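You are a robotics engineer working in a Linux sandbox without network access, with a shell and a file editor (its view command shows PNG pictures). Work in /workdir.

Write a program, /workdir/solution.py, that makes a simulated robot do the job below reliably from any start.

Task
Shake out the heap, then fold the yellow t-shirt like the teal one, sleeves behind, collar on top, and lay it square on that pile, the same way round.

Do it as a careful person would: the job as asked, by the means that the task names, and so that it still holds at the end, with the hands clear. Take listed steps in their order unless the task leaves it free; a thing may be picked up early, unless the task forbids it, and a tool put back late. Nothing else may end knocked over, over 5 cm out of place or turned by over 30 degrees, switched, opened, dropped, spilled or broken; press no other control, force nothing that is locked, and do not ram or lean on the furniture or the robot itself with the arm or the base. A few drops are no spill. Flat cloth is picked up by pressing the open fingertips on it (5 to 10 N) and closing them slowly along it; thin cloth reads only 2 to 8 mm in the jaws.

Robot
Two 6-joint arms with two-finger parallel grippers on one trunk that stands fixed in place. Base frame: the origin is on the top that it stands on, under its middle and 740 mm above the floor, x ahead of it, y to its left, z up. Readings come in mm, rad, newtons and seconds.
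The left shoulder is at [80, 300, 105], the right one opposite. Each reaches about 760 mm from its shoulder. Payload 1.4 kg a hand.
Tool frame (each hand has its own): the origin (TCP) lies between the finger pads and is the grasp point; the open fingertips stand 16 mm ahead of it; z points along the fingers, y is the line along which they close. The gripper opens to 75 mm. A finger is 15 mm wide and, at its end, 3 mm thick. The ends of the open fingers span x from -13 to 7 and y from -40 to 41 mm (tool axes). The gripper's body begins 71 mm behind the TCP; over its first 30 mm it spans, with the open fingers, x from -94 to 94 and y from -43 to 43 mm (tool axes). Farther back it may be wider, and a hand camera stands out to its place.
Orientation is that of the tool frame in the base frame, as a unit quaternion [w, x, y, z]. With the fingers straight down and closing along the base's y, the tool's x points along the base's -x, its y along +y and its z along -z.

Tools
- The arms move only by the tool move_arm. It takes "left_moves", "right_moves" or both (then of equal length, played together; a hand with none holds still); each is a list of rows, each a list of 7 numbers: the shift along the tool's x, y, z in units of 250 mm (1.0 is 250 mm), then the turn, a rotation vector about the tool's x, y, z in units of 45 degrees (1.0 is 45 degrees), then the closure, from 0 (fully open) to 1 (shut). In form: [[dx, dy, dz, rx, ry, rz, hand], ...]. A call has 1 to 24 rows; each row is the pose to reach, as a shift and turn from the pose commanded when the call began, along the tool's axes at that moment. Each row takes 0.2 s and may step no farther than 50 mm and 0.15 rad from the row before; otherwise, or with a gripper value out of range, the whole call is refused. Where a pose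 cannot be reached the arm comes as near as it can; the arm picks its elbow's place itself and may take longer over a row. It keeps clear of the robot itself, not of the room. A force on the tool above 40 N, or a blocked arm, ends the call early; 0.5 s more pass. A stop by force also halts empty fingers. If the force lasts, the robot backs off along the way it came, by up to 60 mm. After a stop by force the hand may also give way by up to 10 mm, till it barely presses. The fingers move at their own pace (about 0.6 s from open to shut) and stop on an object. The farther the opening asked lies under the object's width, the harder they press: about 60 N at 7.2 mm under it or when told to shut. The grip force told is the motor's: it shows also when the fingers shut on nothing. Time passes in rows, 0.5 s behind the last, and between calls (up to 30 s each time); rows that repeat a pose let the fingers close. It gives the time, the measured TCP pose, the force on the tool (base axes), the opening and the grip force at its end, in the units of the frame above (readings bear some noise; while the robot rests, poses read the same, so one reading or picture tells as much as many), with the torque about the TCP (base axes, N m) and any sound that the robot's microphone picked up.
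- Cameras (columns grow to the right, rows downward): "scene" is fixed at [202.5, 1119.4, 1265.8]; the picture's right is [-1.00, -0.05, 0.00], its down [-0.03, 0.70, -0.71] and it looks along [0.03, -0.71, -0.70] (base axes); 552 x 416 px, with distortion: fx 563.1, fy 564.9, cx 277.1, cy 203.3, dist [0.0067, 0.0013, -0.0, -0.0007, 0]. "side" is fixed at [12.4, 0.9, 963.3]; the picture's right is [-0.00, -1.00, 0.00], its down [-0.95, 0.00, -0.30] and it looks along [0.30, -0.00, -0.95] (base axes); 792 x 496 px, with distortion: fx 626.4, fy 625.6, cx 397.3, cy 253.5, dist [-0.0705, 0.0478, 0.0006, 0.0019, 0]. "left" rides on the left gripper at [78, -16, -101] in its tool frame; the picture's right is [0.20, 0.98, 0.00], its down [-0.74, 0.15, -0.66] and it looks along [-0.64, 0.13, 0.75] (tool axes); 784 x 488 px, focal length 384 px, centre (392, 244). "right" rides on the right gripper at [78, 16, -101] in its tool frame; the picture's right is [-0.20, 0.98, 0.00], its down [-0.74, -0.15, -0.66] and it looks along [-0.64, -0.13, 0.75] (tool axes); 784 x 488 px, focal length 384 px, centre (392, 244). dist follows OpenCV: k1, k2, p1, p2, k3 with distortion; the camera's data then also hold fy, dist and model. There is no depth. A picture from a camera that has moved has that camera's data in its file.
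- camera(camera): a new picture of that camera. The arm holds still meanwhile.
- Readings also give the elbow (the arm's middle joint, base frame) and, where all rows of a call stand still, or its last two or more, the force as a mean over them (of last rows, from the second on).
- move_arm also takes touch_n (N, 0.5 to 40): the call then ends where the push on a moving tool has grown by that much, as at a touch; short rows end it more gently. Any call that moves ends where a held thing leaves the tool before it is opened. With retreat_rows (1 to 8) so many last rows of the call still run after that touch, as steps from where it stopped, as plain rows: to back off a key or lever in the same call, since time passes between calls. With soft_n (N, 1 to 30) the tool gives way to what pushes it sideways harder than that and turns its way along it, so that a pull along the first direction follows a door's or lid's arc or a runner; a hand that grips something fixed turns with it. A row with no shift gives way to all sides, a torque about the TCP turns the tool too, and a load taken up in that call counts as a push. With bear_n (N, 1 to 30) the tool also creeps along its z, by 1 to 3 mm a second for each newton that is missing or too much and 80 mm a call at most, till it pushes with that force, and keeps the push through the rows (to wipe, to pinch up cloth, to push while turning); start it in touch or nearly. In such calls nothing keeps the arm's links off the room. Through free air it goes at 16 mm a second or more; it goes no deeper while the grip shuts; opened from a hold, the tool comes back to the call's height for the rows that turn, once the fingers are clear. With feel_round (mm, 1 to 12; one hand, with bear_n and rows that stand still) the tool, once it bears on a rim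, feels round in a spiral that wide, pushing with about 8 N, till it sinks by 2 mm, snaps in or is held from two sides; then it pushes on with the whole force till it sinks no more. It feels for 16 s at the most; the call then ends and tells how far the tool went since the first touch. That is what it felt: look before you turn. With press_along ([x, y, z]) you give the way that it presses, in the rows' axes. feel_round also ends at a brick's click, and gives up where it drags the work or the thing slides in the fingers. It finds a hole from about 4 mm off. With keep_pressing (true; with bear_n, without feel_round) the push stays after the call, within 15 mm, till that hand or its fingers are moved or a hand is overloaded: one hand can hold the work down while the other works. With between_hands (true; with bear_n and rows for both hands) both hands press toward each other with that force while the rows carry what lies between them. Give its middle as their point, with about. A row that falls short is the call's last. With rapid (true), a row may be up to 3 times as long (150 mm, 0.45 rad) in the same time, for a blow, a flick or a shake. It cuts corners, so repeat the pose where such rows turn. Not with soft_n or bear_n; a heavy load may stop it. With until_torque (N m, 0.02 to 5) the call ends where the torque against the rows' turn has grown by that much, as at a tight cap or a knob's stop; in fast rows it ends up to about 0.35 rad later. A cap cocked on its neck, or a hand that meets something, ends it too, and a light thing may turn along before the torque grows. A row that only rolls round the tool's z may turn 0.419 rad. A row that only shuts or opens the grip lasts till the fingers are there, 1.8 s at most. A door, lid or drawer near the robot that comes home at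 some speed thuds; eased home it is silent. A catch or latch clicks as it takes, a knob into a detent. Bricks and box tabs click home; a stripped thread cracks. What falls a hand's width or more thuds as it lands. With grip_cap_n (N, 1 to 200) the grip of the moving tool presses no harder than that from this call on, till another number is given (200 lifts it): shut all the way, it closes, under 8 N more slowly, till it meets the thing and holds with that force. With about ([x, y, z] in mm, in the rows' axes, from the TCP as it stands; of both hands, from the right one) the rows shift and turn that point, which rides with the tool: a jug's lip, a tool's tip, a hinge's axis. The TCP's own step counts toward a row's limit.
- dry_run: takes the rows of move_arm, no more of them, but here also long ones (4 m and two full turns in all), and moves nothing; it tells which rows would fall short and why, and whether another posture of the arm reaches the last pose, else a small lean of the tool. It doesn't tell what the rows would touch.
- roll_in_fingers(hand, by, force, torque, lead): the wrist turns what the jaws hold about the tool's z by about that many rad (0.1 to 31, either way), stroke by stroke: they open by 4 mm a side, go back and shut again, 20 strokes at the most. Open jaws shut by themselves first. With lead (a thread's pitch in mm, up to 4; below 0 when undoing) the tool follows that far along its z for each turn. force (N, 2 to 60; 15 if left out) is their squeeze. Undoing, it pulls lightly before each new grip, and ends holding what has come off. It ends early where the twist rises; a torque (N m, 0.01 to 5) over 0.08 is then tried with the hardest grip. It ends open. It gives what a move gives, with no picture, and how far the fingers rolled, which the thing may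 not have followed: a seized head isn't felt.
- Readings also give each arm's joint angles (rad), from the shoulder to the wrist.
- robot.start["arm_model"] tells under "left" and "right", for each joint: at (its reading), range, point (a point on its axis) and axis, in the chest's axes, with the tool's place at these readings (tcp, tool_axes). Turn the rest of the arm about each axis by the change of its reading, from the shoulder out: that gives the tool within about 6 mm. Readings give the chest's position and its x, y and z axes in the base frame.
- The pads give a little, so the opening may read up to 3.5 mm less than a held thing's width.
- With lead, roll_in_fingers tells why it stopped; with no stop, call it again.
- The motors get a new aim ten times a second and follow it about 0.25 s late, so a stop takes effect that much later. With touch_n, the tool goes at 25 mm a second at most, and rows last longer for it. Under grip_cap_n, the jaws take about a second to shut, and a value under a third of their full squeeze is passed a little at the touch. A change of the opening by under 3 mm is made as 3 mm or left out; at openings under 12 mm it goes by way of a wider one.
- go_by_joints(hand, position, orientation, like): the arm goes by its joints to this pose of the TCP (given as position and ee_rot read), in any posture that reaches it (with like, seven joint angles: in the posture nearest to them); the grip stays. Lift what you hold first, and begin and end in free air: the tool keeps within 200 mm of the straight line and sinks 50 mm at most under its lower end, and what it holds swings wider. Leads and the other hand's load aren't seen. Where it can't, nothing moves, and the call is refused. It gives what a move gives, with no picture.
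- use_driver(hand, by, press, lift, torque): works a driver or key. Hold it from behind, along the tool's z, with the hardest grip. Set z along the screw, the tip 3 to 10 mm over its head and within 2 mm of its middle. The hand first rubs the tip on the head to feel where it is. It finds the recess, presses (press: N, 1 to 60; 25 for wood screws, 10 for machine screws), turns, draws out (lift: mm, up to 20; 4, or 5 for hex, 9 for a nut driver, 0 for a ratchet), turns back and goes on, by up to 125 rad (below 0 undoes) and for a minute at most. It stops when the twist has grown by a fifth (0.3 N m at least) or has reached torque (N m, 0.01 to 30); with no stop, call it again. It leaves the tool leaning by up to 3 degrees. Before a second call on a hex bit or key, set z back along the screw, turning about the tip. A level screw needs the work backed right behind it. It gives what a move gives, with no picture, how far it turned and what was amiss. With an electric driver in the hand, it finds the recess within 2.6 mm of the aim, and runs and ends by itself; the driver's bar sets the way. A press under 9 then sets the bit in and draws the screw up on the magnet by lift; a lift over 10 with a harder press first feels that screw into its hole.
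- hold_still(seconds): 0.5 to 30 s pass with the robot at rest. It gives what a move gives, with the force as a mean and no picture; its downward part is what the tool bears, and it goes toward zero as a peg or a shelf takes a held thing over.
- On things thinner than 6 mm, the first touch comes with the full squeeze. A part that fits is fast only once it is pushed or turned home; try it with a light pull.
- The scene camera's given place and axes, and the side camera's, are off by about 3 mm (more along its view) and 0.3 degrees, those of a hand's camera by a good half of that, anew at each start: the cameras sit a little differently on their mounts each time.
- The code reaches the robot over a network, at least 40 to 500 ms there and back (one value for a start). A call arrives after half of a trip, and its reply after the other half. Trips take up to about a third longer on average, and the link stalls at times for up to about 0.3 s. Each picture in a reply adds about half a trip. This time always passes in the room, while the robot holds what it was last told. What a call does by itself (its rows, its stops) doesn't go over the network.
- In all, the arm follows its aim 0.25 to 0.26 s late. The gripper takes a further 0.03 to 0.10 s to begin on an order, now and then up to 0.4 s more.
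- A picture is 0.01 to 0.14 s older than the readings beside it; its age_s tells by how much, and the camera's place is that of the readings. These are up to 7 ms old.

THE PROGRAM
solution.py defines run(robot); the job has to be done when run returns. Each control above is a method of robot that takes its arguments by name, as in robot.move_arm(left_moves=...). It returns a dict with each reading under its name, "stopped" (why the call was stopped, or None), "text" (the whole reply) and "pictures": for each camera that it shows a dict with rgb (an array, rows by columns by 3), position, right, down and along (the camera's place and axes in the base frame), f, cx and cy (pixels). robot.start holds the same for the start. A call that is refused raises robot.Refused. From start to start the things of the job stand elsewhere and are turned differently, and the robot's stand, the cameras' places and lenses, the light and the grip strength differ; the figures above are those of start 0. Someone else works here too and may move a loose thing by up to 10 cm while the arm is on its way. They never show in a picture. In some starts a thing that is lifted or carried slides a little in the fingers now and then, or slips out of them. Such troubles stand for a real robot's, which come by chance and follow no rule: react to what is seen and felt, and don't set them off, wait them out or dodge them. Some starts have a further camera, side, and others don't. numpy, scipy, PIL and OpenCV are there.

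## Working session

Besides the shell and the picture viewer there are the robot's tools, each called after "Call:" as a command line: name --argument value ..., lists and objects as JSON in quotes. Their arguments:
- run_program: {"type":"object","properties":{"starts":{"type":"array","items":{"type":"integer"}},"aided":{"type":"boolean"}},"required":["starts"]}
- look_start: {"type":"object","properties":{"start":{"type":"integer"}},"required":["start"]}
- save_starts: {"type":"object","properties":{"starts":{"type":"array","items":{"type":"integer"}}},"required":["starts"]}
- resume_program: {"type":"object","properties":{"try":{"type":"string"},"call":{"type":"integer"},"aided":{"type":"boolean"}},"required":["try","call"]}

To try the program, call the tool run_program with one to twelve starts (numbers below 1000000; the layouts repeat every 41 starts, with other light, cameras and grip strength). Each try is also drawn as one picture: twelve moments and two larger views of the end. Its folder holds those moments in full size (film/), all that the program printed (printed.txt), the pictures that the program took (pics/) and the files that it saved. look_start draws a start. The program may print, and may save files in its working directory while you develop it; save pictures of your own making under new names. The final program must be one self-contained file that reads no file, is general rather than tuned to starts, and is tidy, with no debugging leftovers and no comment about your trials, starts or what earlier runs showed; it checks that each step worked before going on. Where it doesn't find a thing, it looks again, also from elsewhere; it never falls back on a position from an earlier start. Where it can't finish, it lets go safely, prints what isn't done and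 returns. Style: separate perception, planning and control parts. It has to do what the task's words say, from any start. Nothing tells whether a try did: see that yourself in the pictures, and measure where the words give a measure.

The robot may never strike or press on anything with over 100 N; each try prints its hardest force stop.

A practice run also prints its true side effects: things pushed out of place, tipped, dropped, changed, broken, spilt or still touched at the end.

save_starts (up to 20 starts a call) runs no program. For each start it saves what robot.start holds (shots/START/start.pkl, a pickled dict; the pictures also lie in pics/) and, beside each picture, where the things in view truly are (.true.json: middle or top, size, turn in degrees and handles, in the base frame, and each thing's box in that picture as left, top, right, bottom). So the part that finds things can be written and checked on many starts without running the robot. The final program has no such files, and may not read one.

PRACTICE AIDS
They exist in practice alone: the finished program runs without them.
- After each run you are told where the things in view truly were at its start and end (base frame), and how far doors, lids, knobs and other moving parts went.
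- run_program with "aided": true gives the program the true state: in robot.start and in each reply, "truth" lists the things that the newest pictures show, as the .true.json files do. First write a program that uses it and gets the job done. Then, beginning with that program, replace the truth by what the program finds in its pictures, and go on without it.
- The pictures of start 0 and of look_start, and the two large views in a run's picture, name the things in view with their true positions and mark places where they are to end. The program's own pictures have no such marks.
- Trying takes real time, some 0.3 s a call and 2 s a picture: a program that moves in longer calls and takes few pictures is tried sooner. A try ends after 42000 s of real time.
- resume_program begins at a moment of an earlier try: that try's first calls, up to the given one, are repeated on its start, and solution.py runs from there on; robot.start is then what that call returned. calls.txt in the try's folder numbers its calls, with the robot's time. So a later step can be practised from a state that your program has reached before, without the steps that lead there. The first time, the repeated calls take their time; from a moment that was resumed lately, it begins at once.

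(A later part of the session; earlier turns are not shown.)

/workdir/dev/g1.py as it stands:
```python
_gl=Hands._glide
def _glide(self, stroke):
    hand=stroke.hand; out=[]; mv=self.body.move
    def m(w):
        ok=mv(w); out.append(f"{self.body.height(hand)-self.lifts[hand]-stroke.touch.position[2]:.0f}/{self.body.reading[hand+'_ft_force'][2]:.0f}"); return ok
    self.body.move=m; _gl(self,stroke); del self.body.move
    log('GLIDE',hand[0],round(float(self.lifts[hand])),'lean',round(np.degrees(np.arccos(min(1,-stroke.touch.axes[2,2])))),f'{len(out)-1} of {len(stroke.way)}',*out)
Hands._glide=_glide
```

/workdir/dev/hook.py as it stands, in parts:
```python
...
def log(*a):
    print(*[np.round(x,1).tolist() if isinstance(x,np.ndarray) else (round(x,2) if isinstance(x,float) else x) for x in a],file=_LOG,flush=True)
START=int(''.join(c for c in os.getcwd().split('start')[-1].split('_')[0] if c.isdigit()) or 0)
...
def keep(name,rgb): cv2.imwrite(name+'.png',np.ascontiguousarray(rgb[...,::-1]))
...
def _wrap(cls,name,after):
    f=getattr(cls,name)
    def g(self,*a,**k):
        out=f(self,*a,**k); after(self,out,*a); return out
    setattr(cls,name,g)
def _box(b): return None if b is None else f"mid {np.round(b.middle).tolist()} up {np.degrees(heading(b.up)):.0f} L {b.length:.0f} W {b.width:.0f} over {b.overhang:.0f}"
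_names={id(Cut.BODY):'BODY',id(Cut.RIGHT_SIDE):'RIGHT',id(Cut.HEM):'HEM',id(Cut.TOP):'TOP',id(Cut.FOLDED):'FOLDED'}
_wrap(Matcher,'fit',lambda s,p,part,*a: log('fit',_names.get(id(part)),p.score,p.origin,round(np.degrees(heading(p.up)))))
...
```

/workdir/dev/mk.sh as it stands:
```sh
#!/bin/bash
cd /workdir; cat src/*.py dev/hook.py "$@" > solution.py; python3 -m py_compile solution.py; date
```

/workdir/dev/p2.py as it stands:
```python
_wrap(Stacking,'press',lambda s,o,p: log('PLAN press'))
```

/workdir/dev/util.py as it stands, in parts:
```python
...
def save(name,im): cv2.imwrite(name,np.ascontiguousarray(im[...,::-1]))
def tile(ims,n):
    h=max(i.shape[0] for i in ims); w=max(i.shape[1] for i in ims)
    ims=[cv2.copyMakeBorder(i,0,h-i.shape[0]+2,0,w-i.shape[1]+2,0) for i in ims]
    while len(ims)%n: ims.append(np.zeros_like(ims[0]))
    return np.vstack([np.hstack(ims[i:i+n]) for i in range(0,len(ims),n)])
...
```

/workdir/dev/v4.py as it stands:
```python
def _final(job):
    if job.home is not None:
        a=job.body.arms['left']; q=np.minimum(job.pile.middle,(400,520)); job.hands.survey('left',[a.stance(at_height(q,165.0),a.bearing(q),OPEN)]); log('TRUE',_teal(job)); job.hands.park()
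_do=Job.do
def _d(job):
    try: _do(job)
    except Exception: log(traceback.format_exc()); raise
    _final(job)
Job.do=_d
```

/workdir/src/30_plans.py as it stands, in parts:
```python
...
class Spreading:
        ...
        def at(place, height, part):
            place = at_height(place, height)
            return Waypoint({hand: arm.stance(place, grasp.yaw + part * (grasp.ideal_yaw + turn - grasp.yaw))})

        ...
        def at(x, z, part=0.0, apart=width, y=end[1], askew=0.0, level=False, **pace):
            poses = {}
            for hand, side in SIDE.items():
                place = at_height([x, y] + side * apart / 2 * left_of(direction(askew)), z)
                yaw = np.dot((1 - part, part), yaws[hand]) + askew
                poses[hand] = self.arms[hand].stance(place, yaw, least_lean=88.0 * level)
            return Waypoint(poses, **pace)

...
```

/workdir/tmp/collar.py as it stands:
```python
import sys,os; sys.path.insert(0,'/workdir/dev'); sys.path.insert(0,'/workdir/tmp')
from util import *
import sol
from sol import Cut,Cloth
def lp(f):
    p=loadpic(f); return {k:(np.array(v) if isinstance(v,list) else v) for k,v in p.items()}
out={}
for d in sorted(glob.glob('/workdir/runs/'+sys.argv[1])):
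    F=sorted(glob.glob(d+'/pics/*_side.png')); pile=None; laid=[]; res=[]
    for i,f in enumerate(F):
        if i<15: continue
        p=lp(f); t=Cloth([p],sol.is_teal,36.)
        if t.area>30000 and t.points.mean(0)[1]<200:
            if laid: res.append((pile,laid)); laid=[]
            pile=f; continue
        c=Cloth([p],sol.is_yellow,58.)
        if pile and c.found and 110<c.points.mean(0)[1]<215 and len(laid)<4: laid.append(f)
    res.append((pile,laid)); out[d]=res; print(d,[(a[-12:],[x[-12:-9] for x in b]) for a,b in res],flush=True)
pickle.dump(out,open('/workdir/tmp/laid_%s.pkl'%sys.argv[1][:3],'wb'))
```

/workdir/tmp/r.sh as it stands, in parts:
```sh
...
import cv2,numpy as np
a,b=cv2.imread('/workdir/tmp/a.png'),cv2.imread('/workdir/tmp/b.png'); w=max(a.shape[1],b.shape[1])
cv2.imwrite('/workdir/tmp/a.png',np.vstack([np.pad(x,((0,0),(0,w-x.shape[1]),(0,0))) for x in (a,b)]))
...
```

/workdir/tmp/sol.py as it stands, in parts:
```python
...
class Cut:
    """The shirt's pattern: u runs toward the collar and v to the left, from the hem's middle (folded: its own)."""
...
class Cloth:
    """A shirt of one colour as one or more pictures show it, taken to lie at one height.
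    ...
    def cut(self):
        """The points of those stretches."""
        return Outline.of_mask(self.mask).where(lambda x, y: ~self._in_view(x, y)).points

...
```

```bash
cd /workdir && sed -i "s/id(Cut.HEM):'HEM',//" dev/hook.py && cat > dev/f1.py <<'E'
_wrap(Cloth,'hem',lambda s,h: h and log('HEM',h.at(Cut.HEM_CORNER),h.at(Cut.HEM_CORNER,-1)))
_wrap(Job,'look_beyond',lambda s,c,o: (log('BEYOND',len(o.cut),o.cut.mean(0),'->',len(c.cut)),keep(f'beyond_{s.body.robot.n:04d}',c.rgb)))
_neat=Cloth.lies_neatly_on; _count=[0]
def _n(s,p):
    ok=_neat(s,p); _count[0]+=1; log('NEAT',ok)
    return ok and not (START<100 and _count[0]==1)
Cloth.lies_neatly_on=_n
E
dev/mk.sh dev/v4.py dev/g1.py dev/p2.py dev/f1.py; ls shots | tr '\n' ' ' | head -c 1500; echo; STEPS=3 python3 dev/fake.py 19 | tail -30 | cut -c1-200
```

```text
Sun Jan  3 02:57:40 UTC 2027
0 1 10 1000 1001 1002 1003 11 12 123 123456 13 14 15 16 17 18 19 2 20 21 22 23 24 25 26 27 28 29 3 30 31 31337 32 33 34 35 36 37 38 39 4 40 41 42 424242 43 5 5004 5005 6 654321 7 700001 713372 726743 740114 753485 766856 77777 77778 780227 793598 8 806969 82 820340 833711 847082 860453 873824 887195 9 900566 913937 927308 940679 954050 999998 999999 
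LOOK
fit BODY 0.2 [421.4, -47.0] -101
fit TOP 0.28 [521.3, 186.9] -101
#51 t=105.8 real 0 move_arm n=16 | r [276, -8, 122] gap 38.0/0 F [0, -1, 1]  
PLAN drag True {'right': ([277.0, -36.0], 31, 0)}
#52 t=105.8 cam side open=0.2 top=111.0 own=[[254, -125, 1], [326, -116, 1], [382, -219, 1], [278, -44, 1]] neck=[417, -143, 5]
#53 t=108.1 real 0 move_arm n=8 | r [277, -7, 1] gap 38.0/0 F [0, -1, 1]  
feel True {'r': -16.3}
#54 t=110.4 real 0 move_arm n=8 | r [277, -7, 15] gap 4/50 F [0, -1, 1]  
pinch True [4]
#55 t=115.9 real 0 move_arm n=24 | r [389, -122, 213] gap 4/50 F [0, -1, 1]  
#56 t=118.2 real 0 move_arm n=8 | r [318, 148, 15] gap 4/50 F [0, -1, 1]  
follow True [4]
#57 t=120.3 real 0 move_arm n=7 | r [310, 175, 93] gap 33.0/0 F [0, -1, 1]  
Traceback (most recent call last):
  File "/workdir/solution.py", line 1937, in _d
    try: _do(job)
         ~~~^^^^^
  File "/workdir/solution.py", line 1603, in do
    self.spread()
    ~~~~~~~~~~~^^
  File "/workdir/solution.py", line 1712, in spread
    raise GiveUp("the shirt doesn't come to lie flat")
solution.GiveUp: the shirt doesn't come to lie flat

#58 t=121.6 real 0 move_arm n=3 | l [160, 556, 249] gap 45.0/0 F [-1, 1, 0] | r [310, 175, 98] gap 45.0/0 F [0, -1, 1]  
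#59 t=122.9 real 0 move_arm n=3 | l [160, 555, 319] gap 45.0/0 F [-1, 1, 0] | r [309, 175, 171] gap 45.0/0 F [0, -1, 1]  
#60 t=128.4 real 0 move_arm n=24 | l [160, 556, 251] gap 45.0/0 F [-1, 1, 0] | r [213, -546, 240] gap 45.0/0 F [0, -1, 1]  
#61 t=129.5 real 0 move_arm n=2 | l [160, 556, 245] gap 45.0/0 F [-1, 1, 0] | r [160, -550, 246] gap 45.0/0 F [0, -1, 1]  
```

Call:
run_program --starts '[41024,887195,41001,41014,38,5,29,31,34,35,36,39]' --aided true

```text
start 41024: the program ran to its end; ended at 618 s after 255 calls; force stops 0; side effects: none; picture: runs/074_start41024/film.png
truly, at the start (base frame, mm): yellow t-shirt middle [333.0, -221.0, 32.0], its own corners (two of the hem, then the upper outer ends) [[254.0, -225.0, 1.0], [326.0, -216.0, 1.0], [382.0, -319.0, 1.0], [278.0, -144.0, 1.0]], the middle of its top edge [417.0, -243.0, 5.0], 20% lying open; folded teal t-shirt middle [284.0, 406.0, 31.0], turned 65.0 degrees; folded red t-shirt middle [286.0, 397.0, 10.0], turned 62.0 degrees
truly, at the end (base frame, mm): yellow t-shirt middle [316.0, 388.0, 55.0], its own corners (two of the hem, then the upper outer ends) [[231.0, 365.0, 46.0], [260.0, 491.0, 43.0], [261.0, 427.0, 46.0], [311.0, 392.0, 48.0]], the middle of its top edge [196.0, 422.0, 43.0], 31% lying open; folded teal t-shirt middle [302.0, 389.0, 31.0], turned 72.0 degrees; folded red t-shirt middle [302.0, 386.0, 10.0], turned 70.0 degrees
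The yellow t-shirt lies folded on the pile.

start 887195: the program ran to its end; ended at 624 s after 256 calls; force stops 0; side effects: none; picture: runs/074_start887195/film.png
truly, at the start (base frame, mm): yellow t-shirt middle [333.0, -121.0, 32.0], its own corners (two of the hem, then the upper outer ends) [[254.0, -125.0, 1.0], [326.0, -116.0, 1.0], [382.0, -219.0, 1.0], [278.0, -44.0, 1.0]], the middle of its top edge [417.0, -143.0, 5.0], 20% lying open; folded red t-shirt middle [204.0, 522.0, 10.0], turned 101.0 degrees; folded teal t-shirt middle [203.0, 531.0, 31.0], turned 104.0 degrees
truly, at the end (base frame, mm): yellow t-shirt middle [226.0, 545.0, 54.0], its own corners (two of the hem, then the upper outer ends) [[164.0, 433.0, 48.0], [130.0, 575.0, 43.0], [203.0, 529.0, 68.0], [180.0, 539.0, 58.0]], the middle of its top edge [109.0, 509.0, 43.0], 30% lying open; folded teal t-shirt middle [217.0, 537.0, 31.0], turned 110.0 degrees; folded red t-shirt middle [217.0, 529.0, 10.0], turned 109.0 degrees; linen press plug middle [-172.0, 600.0, 220.0], turned -90.0 degrees; iron cord middle [-226.0, 650.0, 176.0]; linen press cord middle [-246.0, 508.0, 134.0]
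The yellow t-shirt lies folded on the pile.

start 41001: the program ran to its end; ended at 520 s after 235 calls; force stops 0; side effects: none; picture: runs/074_start41001/film.png
truly, at the start (base frame, mm): yellow t-shirt middle [333.0, -221.0, 32.0], its own corners (two of the hem, then the upper outer ends) [[254.0, -225.0, 1.0], [326.0, -216.0, 1.0], [382.0, -319.0, 1.0], [278.0, -144.0, 1.0]], the middle of its top edge [417.0, -243.0, 5.0], 20% lying open; folded teal t-shirt middle [330.0, 400.0, 31.0], turned 66.0 degrees; folded red t-shirt middle [332.0, 391.0, 10.0], turned 64.0 degrees
truly, at the end (base frame, mm): yellow t-shirt middle [352.0, 391.0, 53.0], its own corners (two of the hem, then the upper outer ends) [[237.0, 349.0, 51.0], [295.0, 484.0, 48.0], [339.0, 442.0, 56.0], [310.0, 417.0, 46.0]], the middle of its top edge [236.0, 424.0, 43.0], 30% lying open; folded red t-shirt middle [339.0, 392.0, 10.0], turned 70.0 degrees; iron plug middle [-172.0, 500.0, 340.0], turned -90.0 degrees
The yellow t-shirt lies folded on the pile.

start 41014: the program ran to its end; ended at 638 s after 295 calls; force stops 0; side effects: none; picture: runs/074_start41014/film.png
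truly, at the start (base frame, mm): yellow t-shirt middle [333.0, -121.0, 32.0], its own corners (two of the hem, then the upper outer ends) [[254.0, -125.0, 1.0], [326.0, -116.0, 1.0], [382.0, -219.0, 1.0], [278.0, -44.0, 1.0]], the middle of its top edge [417.0, -143.0, 5.0], 20% lying open; folded red t-shirt middle [191.0, 536.0, 10.0], turned 73.0 degrees; folded teal t-shirt middle [189.0, 538.0, 31.0], turned 76.0 degrees
truly, at the end (base frame, mm): yellow t-shirt middle [217.0, 546.0, 55.0], its own corners (two of the hem, then the upper outer ends) [[115.0, 483.0, 45.0], [148.0, 615.0, 49.0], [201.0, 534.0, 64.0], [211.0, 543.0, 53.0]], the middle of its top edge [96.0, 561.0, 43.0], 29% lying open; folded teal t-shirt middle [199.0, 553.0, 31.0], turned 81.0 degrees; folded red t-shirt middle [196.0, 556.0, 10.0], turned 80.0 degrees; linen press cord middle [-246.0, 508.0, 134.0]
The yellow t-shirt lies folded on the pile.

start 38: the program ran to its end; ended at 1359 s after 547 calls; force stops 0; side effects: none; picture: runs/074_start38/film.png
truly, at the start (base frame, mm): yellow t-shirt middle [333.0, -221.0, 32.0], its own corners (two of the hem, then the upper outer ends) [[254.0, -225.0, 1.0], [326.0, -216.0, 1.0], [382.0, -319.0, 1.0], [278.0, -144.0, 1.0]], the middle of its top edge [417.0, -243.0, 5.0], 20% lying open; folded teal t-shirt middle [344.0, 441.0, 31.0], turned 109.0 degrees; folded red t-shirt middle [346.0, 435.0, 10.0], turned 106.0 degrees
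truly, at the end (base frame, mm): yellow t-shirt middle [365.0, 460.0, 55.0], its own corners (two of the hem, then the upper outer ends) [[329.0, 342.0, 47.0], [266.0, 484.0, 43.0], [376.0, 439.0, 60.0], [311.0, 451.0, 55.0]], the middle of its top edge [255.0, 405.0, 43.0], 29% lying open; folded teal t-shirt middle [348.0, 441.0, 31.0], turned 119.0 degrees; folded red t-shirt middle [349.0, 444.0, 10.0], turned 115.0 degrees; linen press plug middle [-172.0, 500.0, 220.0], turned -90.0 degrees; iron cord middle [-226.0, 550.0, 176.0]
The yellow t-shirt lies folded on the pile.

start 5: the program ran to its end; ended at 1116 s after 499 calls; force stops 0; side effects: none; picture: runs/074_start5/film.png
truly, at the start (base frame, mm): yellow t-shirt middle [333.0, -121.0, 32.0], its own corners (two of the hem, then the upper outer ends) [[254.0, -125.0, 1.0], [326.0, -116.0, 1.0], [382.0, -219.0, 1.0], [278.0, -44.0, 1.0]], the middle of its top edge [417.0, -143.0, 5.0], 20% lying open; folded red t-shirt middle [217.0, 500.0, 10.0], turned 90.0 degrees; folded teal t-shirt middle [216.0, 504.0, 31.0], turned 93.0 degrees
truly, at the end (base frame, mm): yellow t-shirt middle [256.0, 499.0, 54.0], its own corners (two of the hem, then the upper outer ends) [[169.0, 423.0, 48.0], [168.0, 555.0, 46.0], [219.0, 478.0, 61.0], [200.0, 496.0, 53.0]], the middle of its top edge [137.0, 486.0, 43.0], 29% lying open; folded teal t-shirt middle [240.0, 493.0, 31.0], turned 98.0 degrees; folded red t-shirt middle [233.0, 495.0, 10.0], turned 98.0 degrees
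The yellow t-shirt lies folded on the pile.

start 29: the program ran to its end; ended at 1064 s after 417 calls; force stops 0; side effects: none; picture: runs/074_start29/film.png
truly, at the start (base frame, mm): yellow t-shirt middle [333.0, -121.0, 32.0], its own corners (two of the hem, then the upper outer ends) [[254.0, -125.0, 1.0], [326.0, -116.0, 1.0], [382.0, -219.0, 1.0], [278.0, -44.0, 1.0]], the middle of its top edge [417.0, -143.0, 5.0], 20% lying open; folded teal t-shirt middle [224.0, 482.0, 31.0], turned 103.0 degrees; folded red t-shirt middle [225.0, 472.0, 10.0], turned 100.0 degrees
truly, at the end (base frame, mm): yellow t-shirt middle [239.0, 496.0, 53.0], its own corners (two of the hem, then the upper outer ends) [[178.0, 378.0, 49.0], [132.0, 535.0, 45.0], [183.0, 518.0, 52.0], [182.0, 486.0, 53.0]], the middle of its top edge [128.0, 455.0, 43.0], 30% lying open; folded teal t-shirt middle [233.0, 481.0, 31.0], turned 111.0 degrees; folded red t-shirt middle [230.0, 474.0, 10.0], turned 107.0 degrees
The yellow t-shirt lies folded on the pile.

start 31: the program ran to its end; ended at 1346 s after 553 calls; force stops 0; side effects: none; picture: runs/074_start31/film.png
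truly, at the start (base frame, mm): yellow t-shirt middle [333.0, -221.0, 32.0], its own corners (two of the hem, then the upper outer ends) [[254.0, -225.0, 1.0], [326.0, -216.0, 1.0], [382.0, -319.0, 1.0], [278.0, -144.0, 1.0]], the middle of its top edge [417.0, -243.0, 5.0], 20% lying open; folded teal t-shirt middle [351.0, 460.0, 31.0], turned 89.0 degrees; folded red t-shirt middle [353.0, 459.0, 10.0], turned 86.0 degrees
truly, at the end (base frame, mm): yellow t-shirt middle [380.0, 459.0, 54.0], its own corners (two of the hem, then the upper outer ends) [[291.0, 382.0, 46.0], [296.0, 518.0, 49.0], [384.0, 452.0, 53.0], [340.0, 470.0, 47.0]], the middle of its top edge [261.0, 440.0, 43.0], 29% lying open; folded teal t-shirt middle [363.0, 456.0, 31.0], turned 95.0 degrees; folded red t-shirt middle [356.0, 450.0, 10.0], turned 94.0 degrees
The yellow t-shirt lies folded on the pile.

start 34: the program ran to its end; ended at 1063 s after 466 calls; force stops 0; side effects: none; picture: runs/074_start34/film.png
truly, at the start (base frame, mm): yellow t-shirt middle [327.0, -139.0, 32.0], its own corners (two of the hem, then the upper outer ends) [[406.0, -135.0, 1.0], [334.0, -144.0, 1.0], [278.0, -41.0, 1.0], [382.0, -216.0, 1.0]], the middle of its top edge [243.0, -117.0, 5.0], 21% lying open; folded red t-shirt middle [232.0, 532.0, 10.0], turned 70.0 degrees; folded teal t-shirt middle [230.0, 536.0, 31.0], turned 73.0 degrees
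truly, at the end (base frame, mm): yellow t-shirt middle [256.0, 543.0, 53.0], its own corners (two of the hem, then the upper outer ends) [[154.0, 495.0, 45.0], [195.0, 636.0, 47.0], [213.0, 560.0, 57.0], [216.0, 538.0, 52.0]], the middle of its top edge [138.0, 564.0, 43.0], 30% lying open; folded teal t-shirt middle [240.0, 541.0, 31.0], turned 77.0 degrees; folded red t-shirt middle [237.0, 544.0, 10.0], turned 77.0 degrees
The yellow t-shirt lies folded on the pile.

start 35: the program ran to its end; ended at 1177 s after 465 calls; force stops 0; side effects: none; picture: runs/074_start35/film.png
truly, at the start (base frame, mm): yellow t-shirt middle [333.0, -121.0, 32.0], its own corners (two of the hem, then the upper outer ends) [[254.0, -125.0, 1.0], [326.0, -116.0, 1.0], [382.0, -219.0, 1.0], [278.0, -44.0, 1.0]], the middle of its top edge [417.0, -143.0, 5.0], 20% lying open; folded red t-shirt middle [217.0, 516.0, 10.0], turned 75.0 degrees; folded teal t-shirt middle [215.0, 517.0, 31.0], turned 77.0 degrees
truly, at the end (base frame, mm): yellow t-shirt middle [230.0, 521.0, 53.0], its own corners (two of the hem, then the upper outer ends) [[135.0, 424.0, 42.0], [162.0, 609.0, 48.0], [160.0, 573.0, 53.0], [232.0, 531.0, 47.0]], the middle of its top edge [106.0, 531.0, 40.0], 31% lying open; folded teal t-shirt middle [226.0, 522.0, 31.0], turned 86.0 degrees; folded red t-shirt middle [221.0, 519.0, 10.0], turned 84.0 degrees; linen press cord middle [-246.0, 508.0, 134.0]
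The yellow t-shirt lies folded on the pile.

start 36: the program ran to its end; ended at 891 s after 402 calls; force stops 0; side effects: none; picture: runs/074_start36/film.png
truly, at the start (base frame, mm): yellow t-shirt middle [327.0, -239.0, 32.0], its own corners (two of the hem, then the upper outer ends) [[406.0, -235.0, 1.0], [334.0, -244.0, 1.0], [278.0, -141.0, 1.0], [382.0, -316.0, 1.0]], the middle of its top edge [243.0, -217.0, 5.0], 21% lying open; folded teal t-shirt middle [297.0, 417.0, 31.0], turned 112.0 degrees; folded red t-shirt middle [300.0, 413.0, 10.0], turned 109.0 degrees
truly, at the end (base frame, mm): yellow t-shirt middle [309.0, 414.0, 54.0], its own corners (two of the hem, then the upper outer ends) [[254.0, 311.0, 43.0], [192.0, 447.0, 46.0], [307.0, 389.0, 69.0], [257.0, 397.0, 47.0]], the middle of its top edge [201.0, 370.0, 43.0], 29% lying open; folded teal t-shirt middle [304.0, 407.0, 31.0], turned 116.0 degrees; folded red t-shirt middle [306.0, 410.0, 10.0], turned 115.0 degrees
The yellow t-shirt lies folded on the pile.

start 39: the program ran to its end; ended at 1125 s after 505 calls; force stops 0; side effects: none; picture: runs/074_start39/film.png
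truly, at the start (base frame, mm): yellow t-shirt middle [333.0, -221.0, 32.0], its own corners (two of the hem, then the upper outer ends) [[254.0, -225.0, 1.0], [326.0, -216.0, 1.0], [382.0, -319.0, 1.0], [278.0, -144.0, 1.0]], the middle of its top edge [417.0, -243.0, 5.0], 20% lying open; folded teal t-shirt middle [287.0, 433.0, 31.0], turned 100.0 degrees; folded red t-shirt middle [287.0, 424.0, 10.0], turned 97.0 degrees
truly, at the end (base frame, mm): yellow t-shirt middle [301.0, 438.0, 55.0], its own corners (two of the hem, then the upper outer ends) [[220.0, 358.0, 46.0], [194.0, 471.0, 46.0], [264.0, 407.0, 64.0], [260.0, 436.0, 55.0]], the middle of its top edge [194.0, 410.0, 43.0], 27% lying open; folded teal t-shirt middle [290.0, 432.0, 31.0], turned 107.0 degrees; folded red t-shirt middle [289.0, 425.0, 10.0], turned 105.0 degrees
The yellow t-shirt lies folded on the pile.
```

```bash
cd /workdir && cat src/*.py > tmp/sol.py && cp tmp/sol.py solution.py && cp -r src old/src_074 && for d in runs/074_*; do echo -n "$(basename $d): "; grep -E "^(PLAN|NEAT|BEYOND|BACK|MOVED|pinch False|follow False)" $d/log.txt | awk '{ if ($1=="PLAN") printf "%s ", $2; else if ($1=="BEYOND") printf "B(%s>%s) ", $2,$NF; else printf "[%s %s] ", $1,$2 }'; echo; done; python3 tmp/collar.py "074*"; python3 tmp/collar2.py 074; cat tmp/endv.py
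```

```text
074_start29: drag ends hem corner sleeve corner sleeve half fetch lay press pat [NEAT True] take drag drag ends hem corner sleeve corner sleeve half fetch lay press pat [NEAT True] [BACK True] 
074_start31: drag ends ends hem hem corner sleeve corner sleeve half fetch lay press pat [NEAT True] take drag drag ends hem hem hem drag drag drag ends drag ends ends drag ends hem corner sleeve corner sleeve half fetch lay press pat [NEAT True] [BACK True] 
074_start34: drag ends ends hem corner sleeve corner sleeve half fetch lay press pat [NEAT True] take drag hem ends ends hem corner sleeve corner sleeve half fetch lay press pat [NEAT True] [BACK True] 
074_start35: drag ends ends hem hem corner sleeve corner sleeve half fetch lay press pat [NEAT True] take drag ends ends hem corner sleeve corner sleeve half fetch lay press pat [NEAT True] [BACK True] 
074_start36: drag ends ends hem corner sleeve corner sleeve half fetch lay press pat [NEAT True] take drag ends hem corner sleeve corner sleeve half fetch lay press pat [NEAT True] [BACK True] 
074_start38: drag ends ends B(14>0) hem B(55>0) B(55>0) corner sleeve corner sleeve half B(14>0) fetch B(52>0) lay press pat [NEAT True] take drag ends ends hem B(42>0) drag ends B(29>0) hem B(57>0) B(56>0) corner sleeve corner sleeve half fetch B(53>0) lay press pat [NEAT True] [BACK True] 
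074_start39: drag ends ends hem corner sleeve corner sleeve half fetch lay press pat [NEAT True] take drag drag drag ends hem drag ends ends hem hem corner sleeve corner sleeve half fetch lay press pat [NEAT True] [BACK True] 
074_start41001: drag ends ends hem corner sleeve corner sleeve half fetch lay press pat [NEAT True] [BACK True] 
074_start41014: drag ends hem corner sleeve corner sleeve half fetch lay press pat [NEAT True] [BACK True] 
074_start41024: drag ends ends hem B(56>0) B(56>0) corner sleeve corner sleeve half fetch B(46>0) lay press pat [NEAT True] [BACK True] 
074_start5: B(15>0) drag B(49>0) ends B(13>0) drag B(44>0) ends ends B(26>0) hem B(36>0) B(36>0) corner sleeve B(36>0) corner sleeve half fetch lay press pat [NEAT True] take B(48>0) drag B(16>0) ends ends B(36>0) hem B(37>0) B(37>0) corner sleeve B(36>0) corner sleeve half fetch lay press pat [NEAT True] [BACK True] 
074_start887195: drag ends ends hem corner sleeve corner sleeve half fetch lay press pat [NEAT True] [BACK True] 
/workdir/runs/074_start29 [('170_side.png', ['179', '182', '193', '196']), ('362_side.png', ['371', '374', '384', '387'])]
/workdir/runs/074_start31 [('195_side.png', ['204', '208', '218', '222']), ('523_side.png', ['531', '534', '544', '547'])]
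/workdir/runs/074_start34 [('185_side.png', ['194', '197', '208', '211']), ('393_side.png', ['401', '404', '414', '417'])]
/workdir/runs/074_start35 [('199_side.png', ['208', '212', '223', '226']), ('397_side.png', ['405', '408', '418', '421'])]
/workdir/runs/074_start36 [('182_side.png', ['191', '195', '205', '209']), ('365_side.png', ['374', '377', '387', '390'])]
"""end states: last uncovered side picture with the teal shirt's true rectangle (+15 mm)"""
import sys,os; sys.path.insert(0,'/workdir/dev')
from util import *
run=sys.argv[1]; T=eval(sys.argv[2]); ims=[]
for s,(x,y,a) in T.items():
    d=f'/workdir/runs/{run}_start{s}'
    f=sorted(glob.glob(d+'/pics/*_side.png'))[-2]
    res=0.9; xr,yr=(x-170,x+170),(y-160,y+160)
    im=ortho(loadpic(f),z=54,xr=xr,yr=yr,res=res).copy()
    a=np.radians(a-90); R=np.array([[np.cos(a),np.sin(a)],[-np.sin(a),np.cos(a)]])
    for m,c in ((0,(255,0,255)),(25,(0,0,255))):
        P=np.array([[1,1],[1,-1],[-1,-1],[-1,1]])*[114.5+m,94.5+m]@R+[x,y]
        cv2.polylines(im,[np.int32(np.c_[(yr[1]-P[:,1])/res,(xr[1]-P[:,0])/res])],True,c,1,cv2.LINE_AA)
    cv2.putText(im,str(s),(2,14),0,0.5,(255,255,255),1,cv2.LINE_AA); ims.append(im)
save('/workdir/tmp/a.png',tile(ims,4))Traceback (most recent call last):
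  File "/workdir/tmp/collar.py", line 18, in <module>
    res.append((pile,laid)); out[d]=res; print(d,[(a[-12:],[x[-12:-9] for x in b]) for a,b in res],flush=True)
                                                   ~^^^^^^
TypeError: 'NoneType' object is not subscriptable
Traceback (most recent call last):
  File "/workdir/tmp/collar2.py", line 9, in <module>
    for d,res in pickle.load(open('/workdir/tmp/laid_%s.pkl'%sys.argv[1],'rb')).items():
                             ~~~~^^^^^^^^^^^^^^^^^^^^^^^^^^^^^^^^^^^^^^^^^^^^^
FileNotFoundError: [Errno 2] No such file or directory: '/workdir/tmp/laid_074.pkl'
```

View /workdir/tmp/a.png

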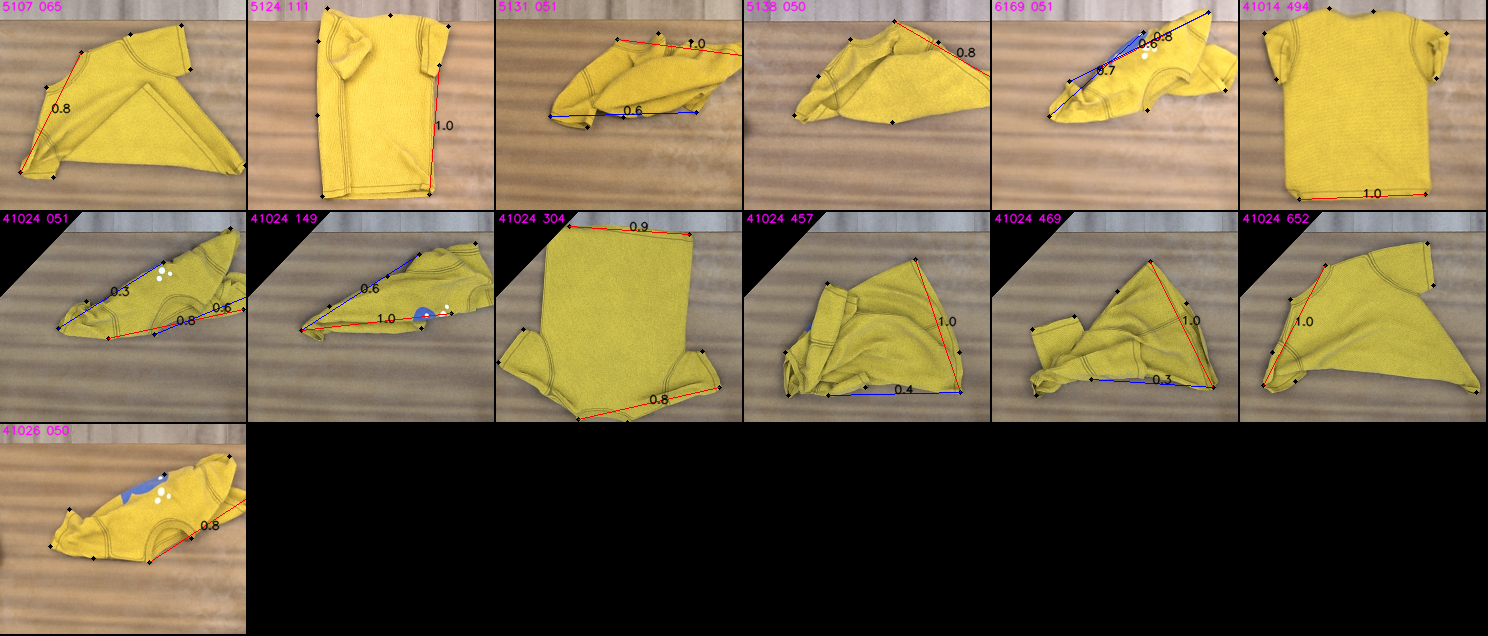

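```bash
cd /workdir && python3 tmp/endv.py 074 "{41024:(302,389,72),887195:(217,537,110),41001:(340,396,73),41014:(199,553,81),38:(348,441,119),5:(240,493,98),29:(233,481,111),31:(363,456,95),34:(240,541,77),35:(226,522,86),36:(304,407,116),39:(290,432,107)}" && python3 - <<'E'
import sys; sys.path.insert(0,'/workdir/dev')
from util import *
import os
ims=[]
for f in sorted(glob.glob('/workdir/runs/074_*/beyond_*.png')):
    im=cv2.imread(f)[...,::-1][0:400,220:800]
    im=cv2.resize(np.ascontiguousarray(im),None,fx=0.45,fy=0.45,interpolation=cv2.INTER_AREA); cv2.putText(im,f.split('start')[1].replace('/beyond_',' ')[:-4],(2,12),0,0.4,(255,0,255),1,cv2.LINE_AA); ims.append(im)
save('/workdir/tmp/b.png',tile(ims,6))
E
```

```text
(no output)
```

View /workdir/tmp/a.png

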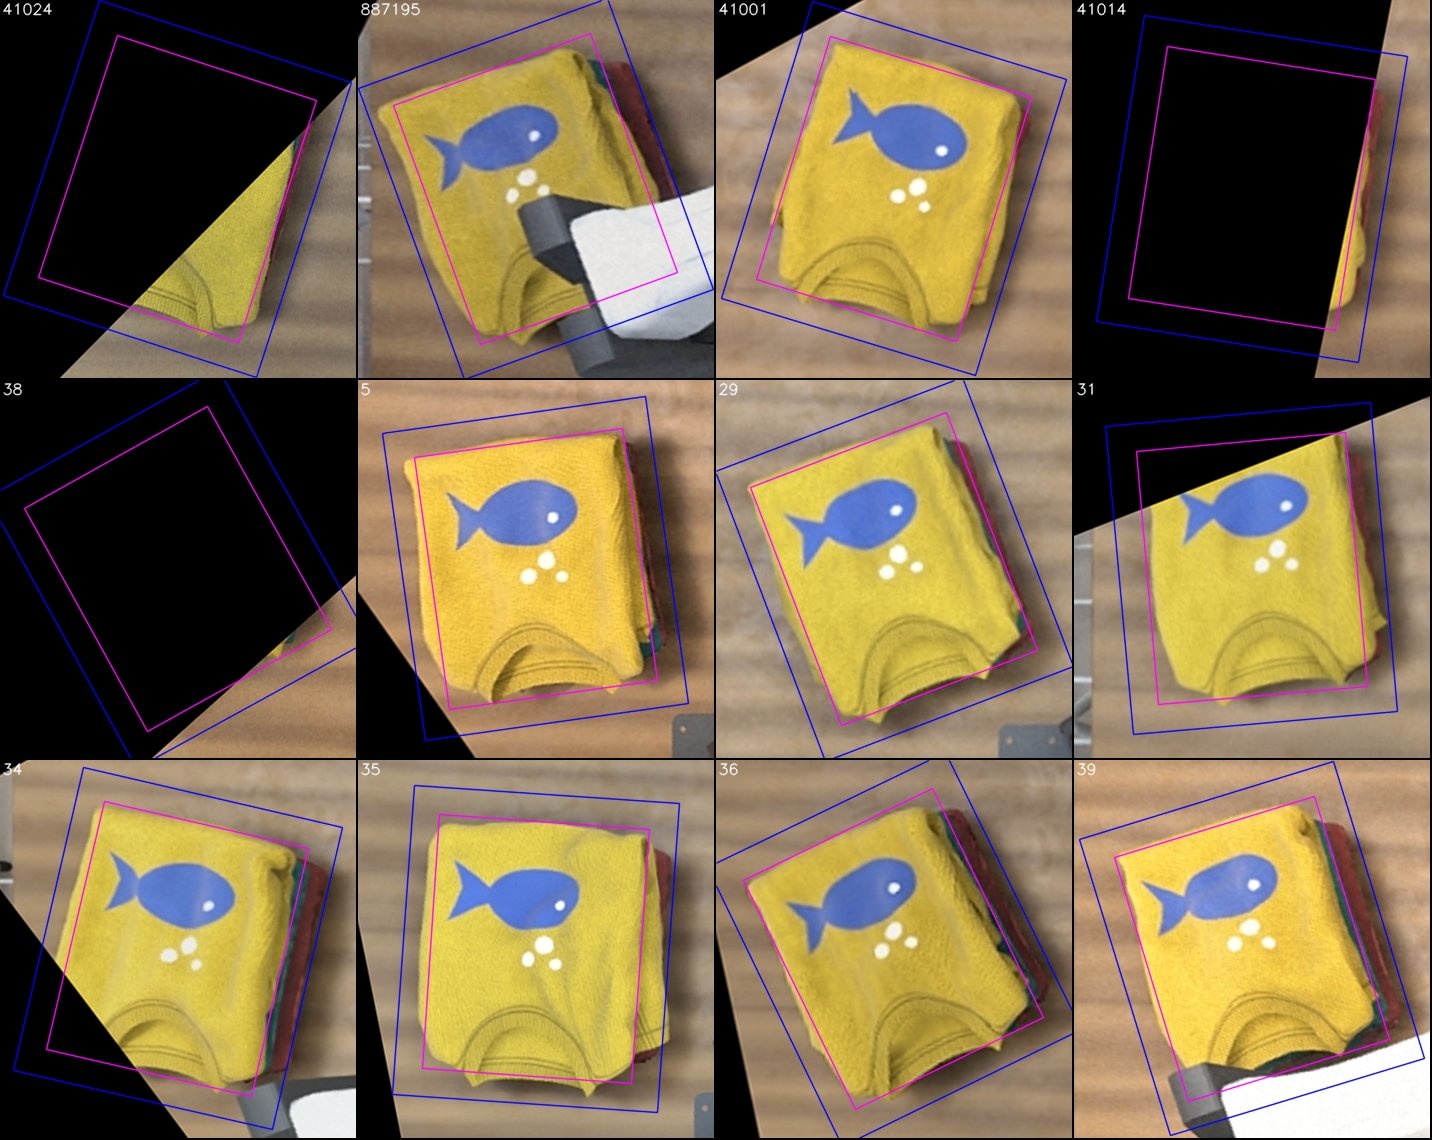

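View /workdir/tmp/b.png

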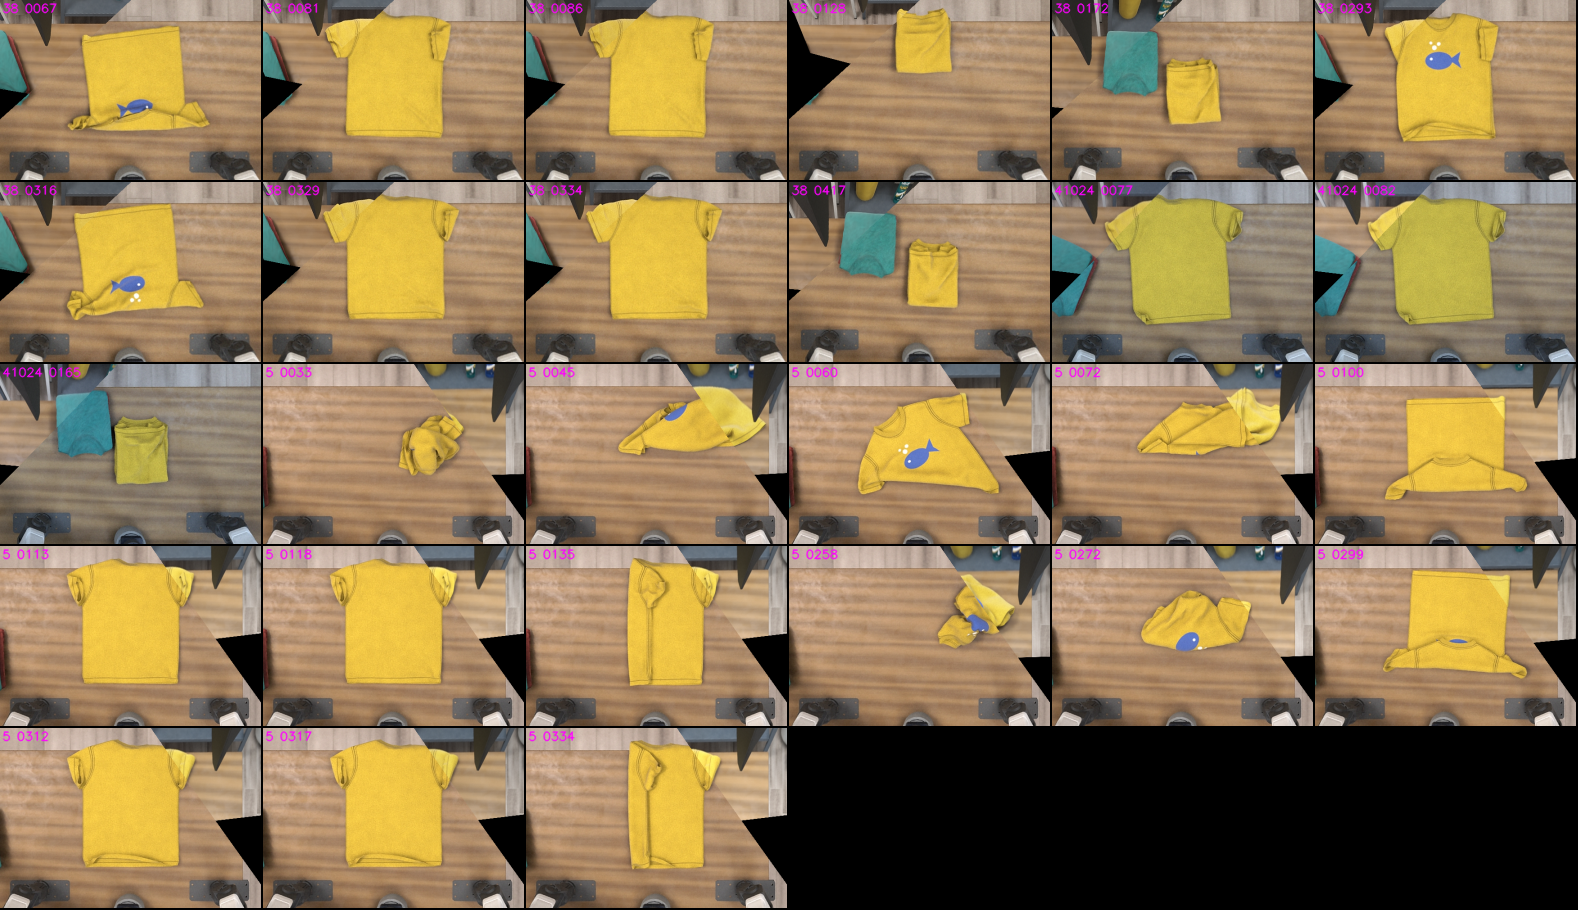

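```bash
cd /workdir && python3 tmp/seq.py 074_start31 8,None 3.0 7; grep -nE "^(PLAN|HEM|fit BODY|pinch|follow)" runs/074_start31/log.txt | sed -n 55,100p | cut -c1-170
```

```text
37
388:fit BODY 0.29 [254.7, 42.5] -6
391:PLAN drag True {'right': ([436.0, 22.0], -59, 10)}
396:pinch True [2.2]
399:follow True [2.2]
404:fit BODY 0.32 [482.6, -272.7] 105
407:PLAN ends True {'left': ([322.0, 99.0], 36, 0), 'right': ([376.0, -283.0], -2, 0)}
412:pinch True [3.5, 3.0]
418:follow True [3.5, 3.0]
423:fit BODY 0.41 [358.8, 78.1] -112
424:HEM [444.3, 36.6] [150.6, 163.6]
428:PLAN hem True {'left': ([177.0, 141.0], 22, 0), 'right': ([410.0, 41.0], 112, 20)}
433:pinch True [3.5, 2.4]
437:follow True [3.5, 2.4]
443:fit BODY 0.77 [134.7, -4.4] 1
444:HEM [153.5, 161.5] [148.8, -158.4]
448:PLAN hem True {'left': ([150.0, 130.0], -136, 0), 'right': ([159.0, -136.0], 134, 0)}
453:pinch True [3.0, 3.5]
456:follow True [3.0, 3.2]
462:fit BODY 0.77 [138.8, 0.2] 0
463:HEM [140.8, 161.3] [145.4, -158.6]
467:PLAN hem True {'left': ([151.0, 139.0], -134, 0), 'right': ([155.0, -136.0], 136, 0)}
472:pinch True [3.0, 3.0]
475:follow True [3.0, 3.0]
481:fit BODY 0.82 [137.5, -8.6] -2
482:HEM [145.9, 151.5] [143.9, -168.5]
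485:PLAN drag True {'right': ([302.0, -146.0], 3, 0)}
490:pinch True [2.7]
493:follow True [2.7]
498:fit BODY 0.28 [428.5, 17.9] -145
501:PLAN drag True {'right': ([420.0, -164.0], 9, 0)}
506:pinch True [3.0]
509:follow True [2.7]
514:fit BODY 0.55 [429.7, -69.3] 158
517:PLAN drag True {'right': ([368.0, -181.0], 26, 0)}
522:pinch True [3.2]
525:follow True [3.0]
530:fit BODY 0.43 [435.0, 43.1] -130
533:PLAN ends True {'left': ([320.0, 119.0], 9, 0), 'right': ([402.0, -214.0], 13, 0)}
538:pinch True [4.1, 2.4]
543:follow True [3.8, 2.4]
550:fit BODY 0.47 [328.4, 135.8] -123
554:PLAN drag True {'left': ([434.0, 54.0], -79, 0)}
559:pinch True [3.5]
562:follow True [3.2]
567:fit BODY 0.35 [259.7, -102.7] -11
571:PLAN ends True {'left': ([313.0, 123.0], -140, 0), 'right': ([333.0, -263.0], 14, 0)}
```

View /workdir/tmp/a.png

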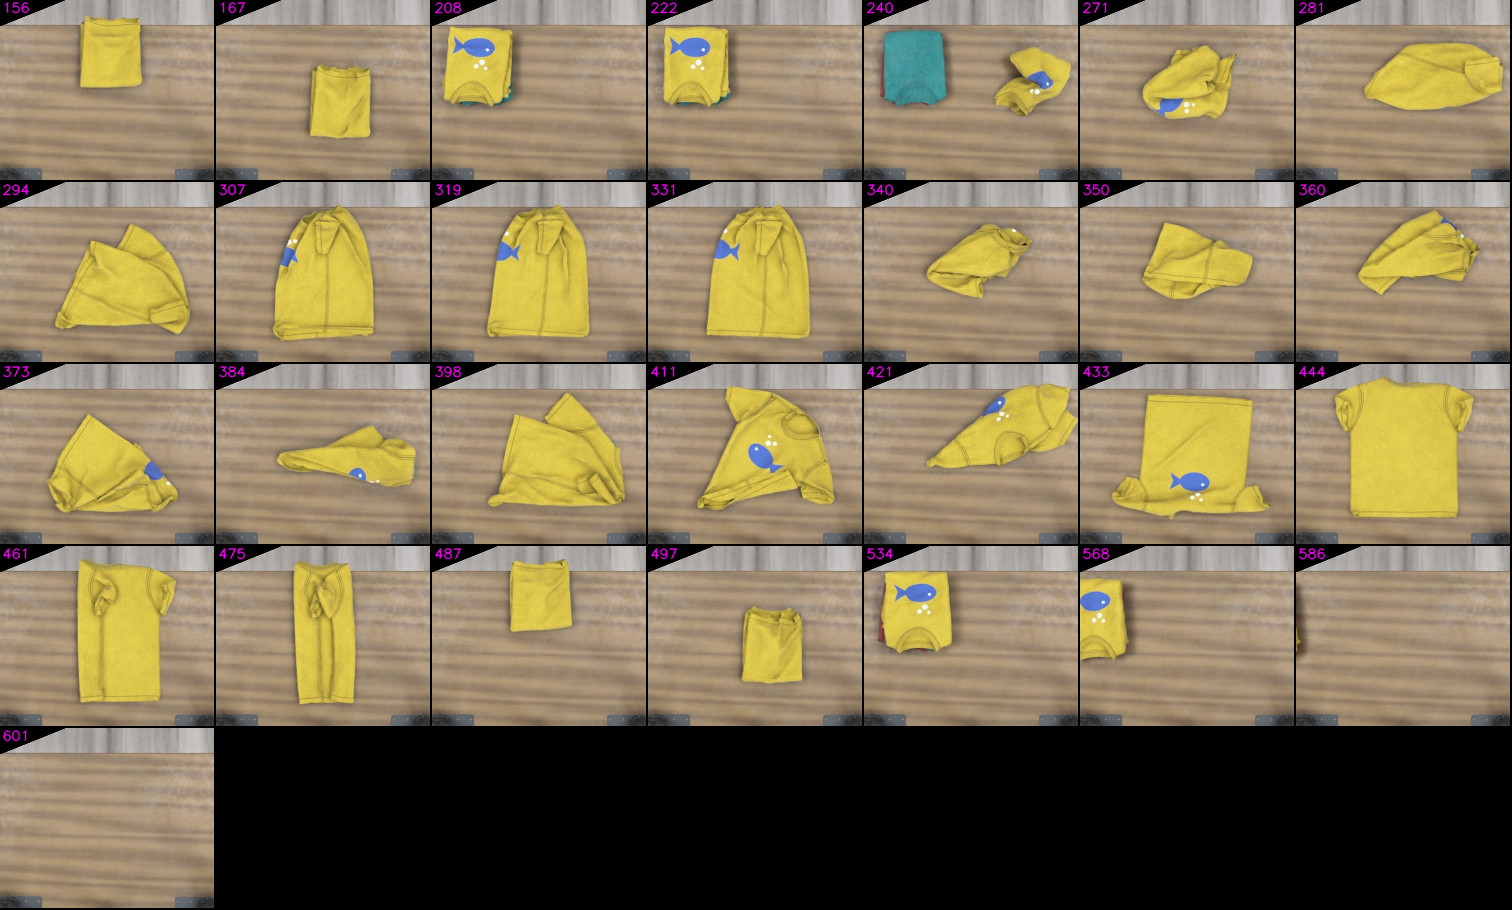

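```bash
cd /workdir && cmp solution.py <(cat src/*.py) && awk 'length>120' solution.py | wc -l && for d in runs/06[5-9]_* runs/074_*; do [ -f $d/log.txt ] && grep -E "^(fit BODY|PLAN)" $d/log.txt | awk '$1=="fit"{s=$3} $1=="PLAN"{ if ($2=="corner" && p=="hem") print s; p=$2}'; done | sort | uniq -c
```

```text
0
      2 0.8
      7 0.81
     11 0.82
     10 0.83
     10 0.84
     10 0.85
      5 0.86
      5 0.87
      2 0.88
      4 0.89
      1 0.9
      1 0.91
      1 0.93
      1 0.94
      1 0.95
      3 0.96
```

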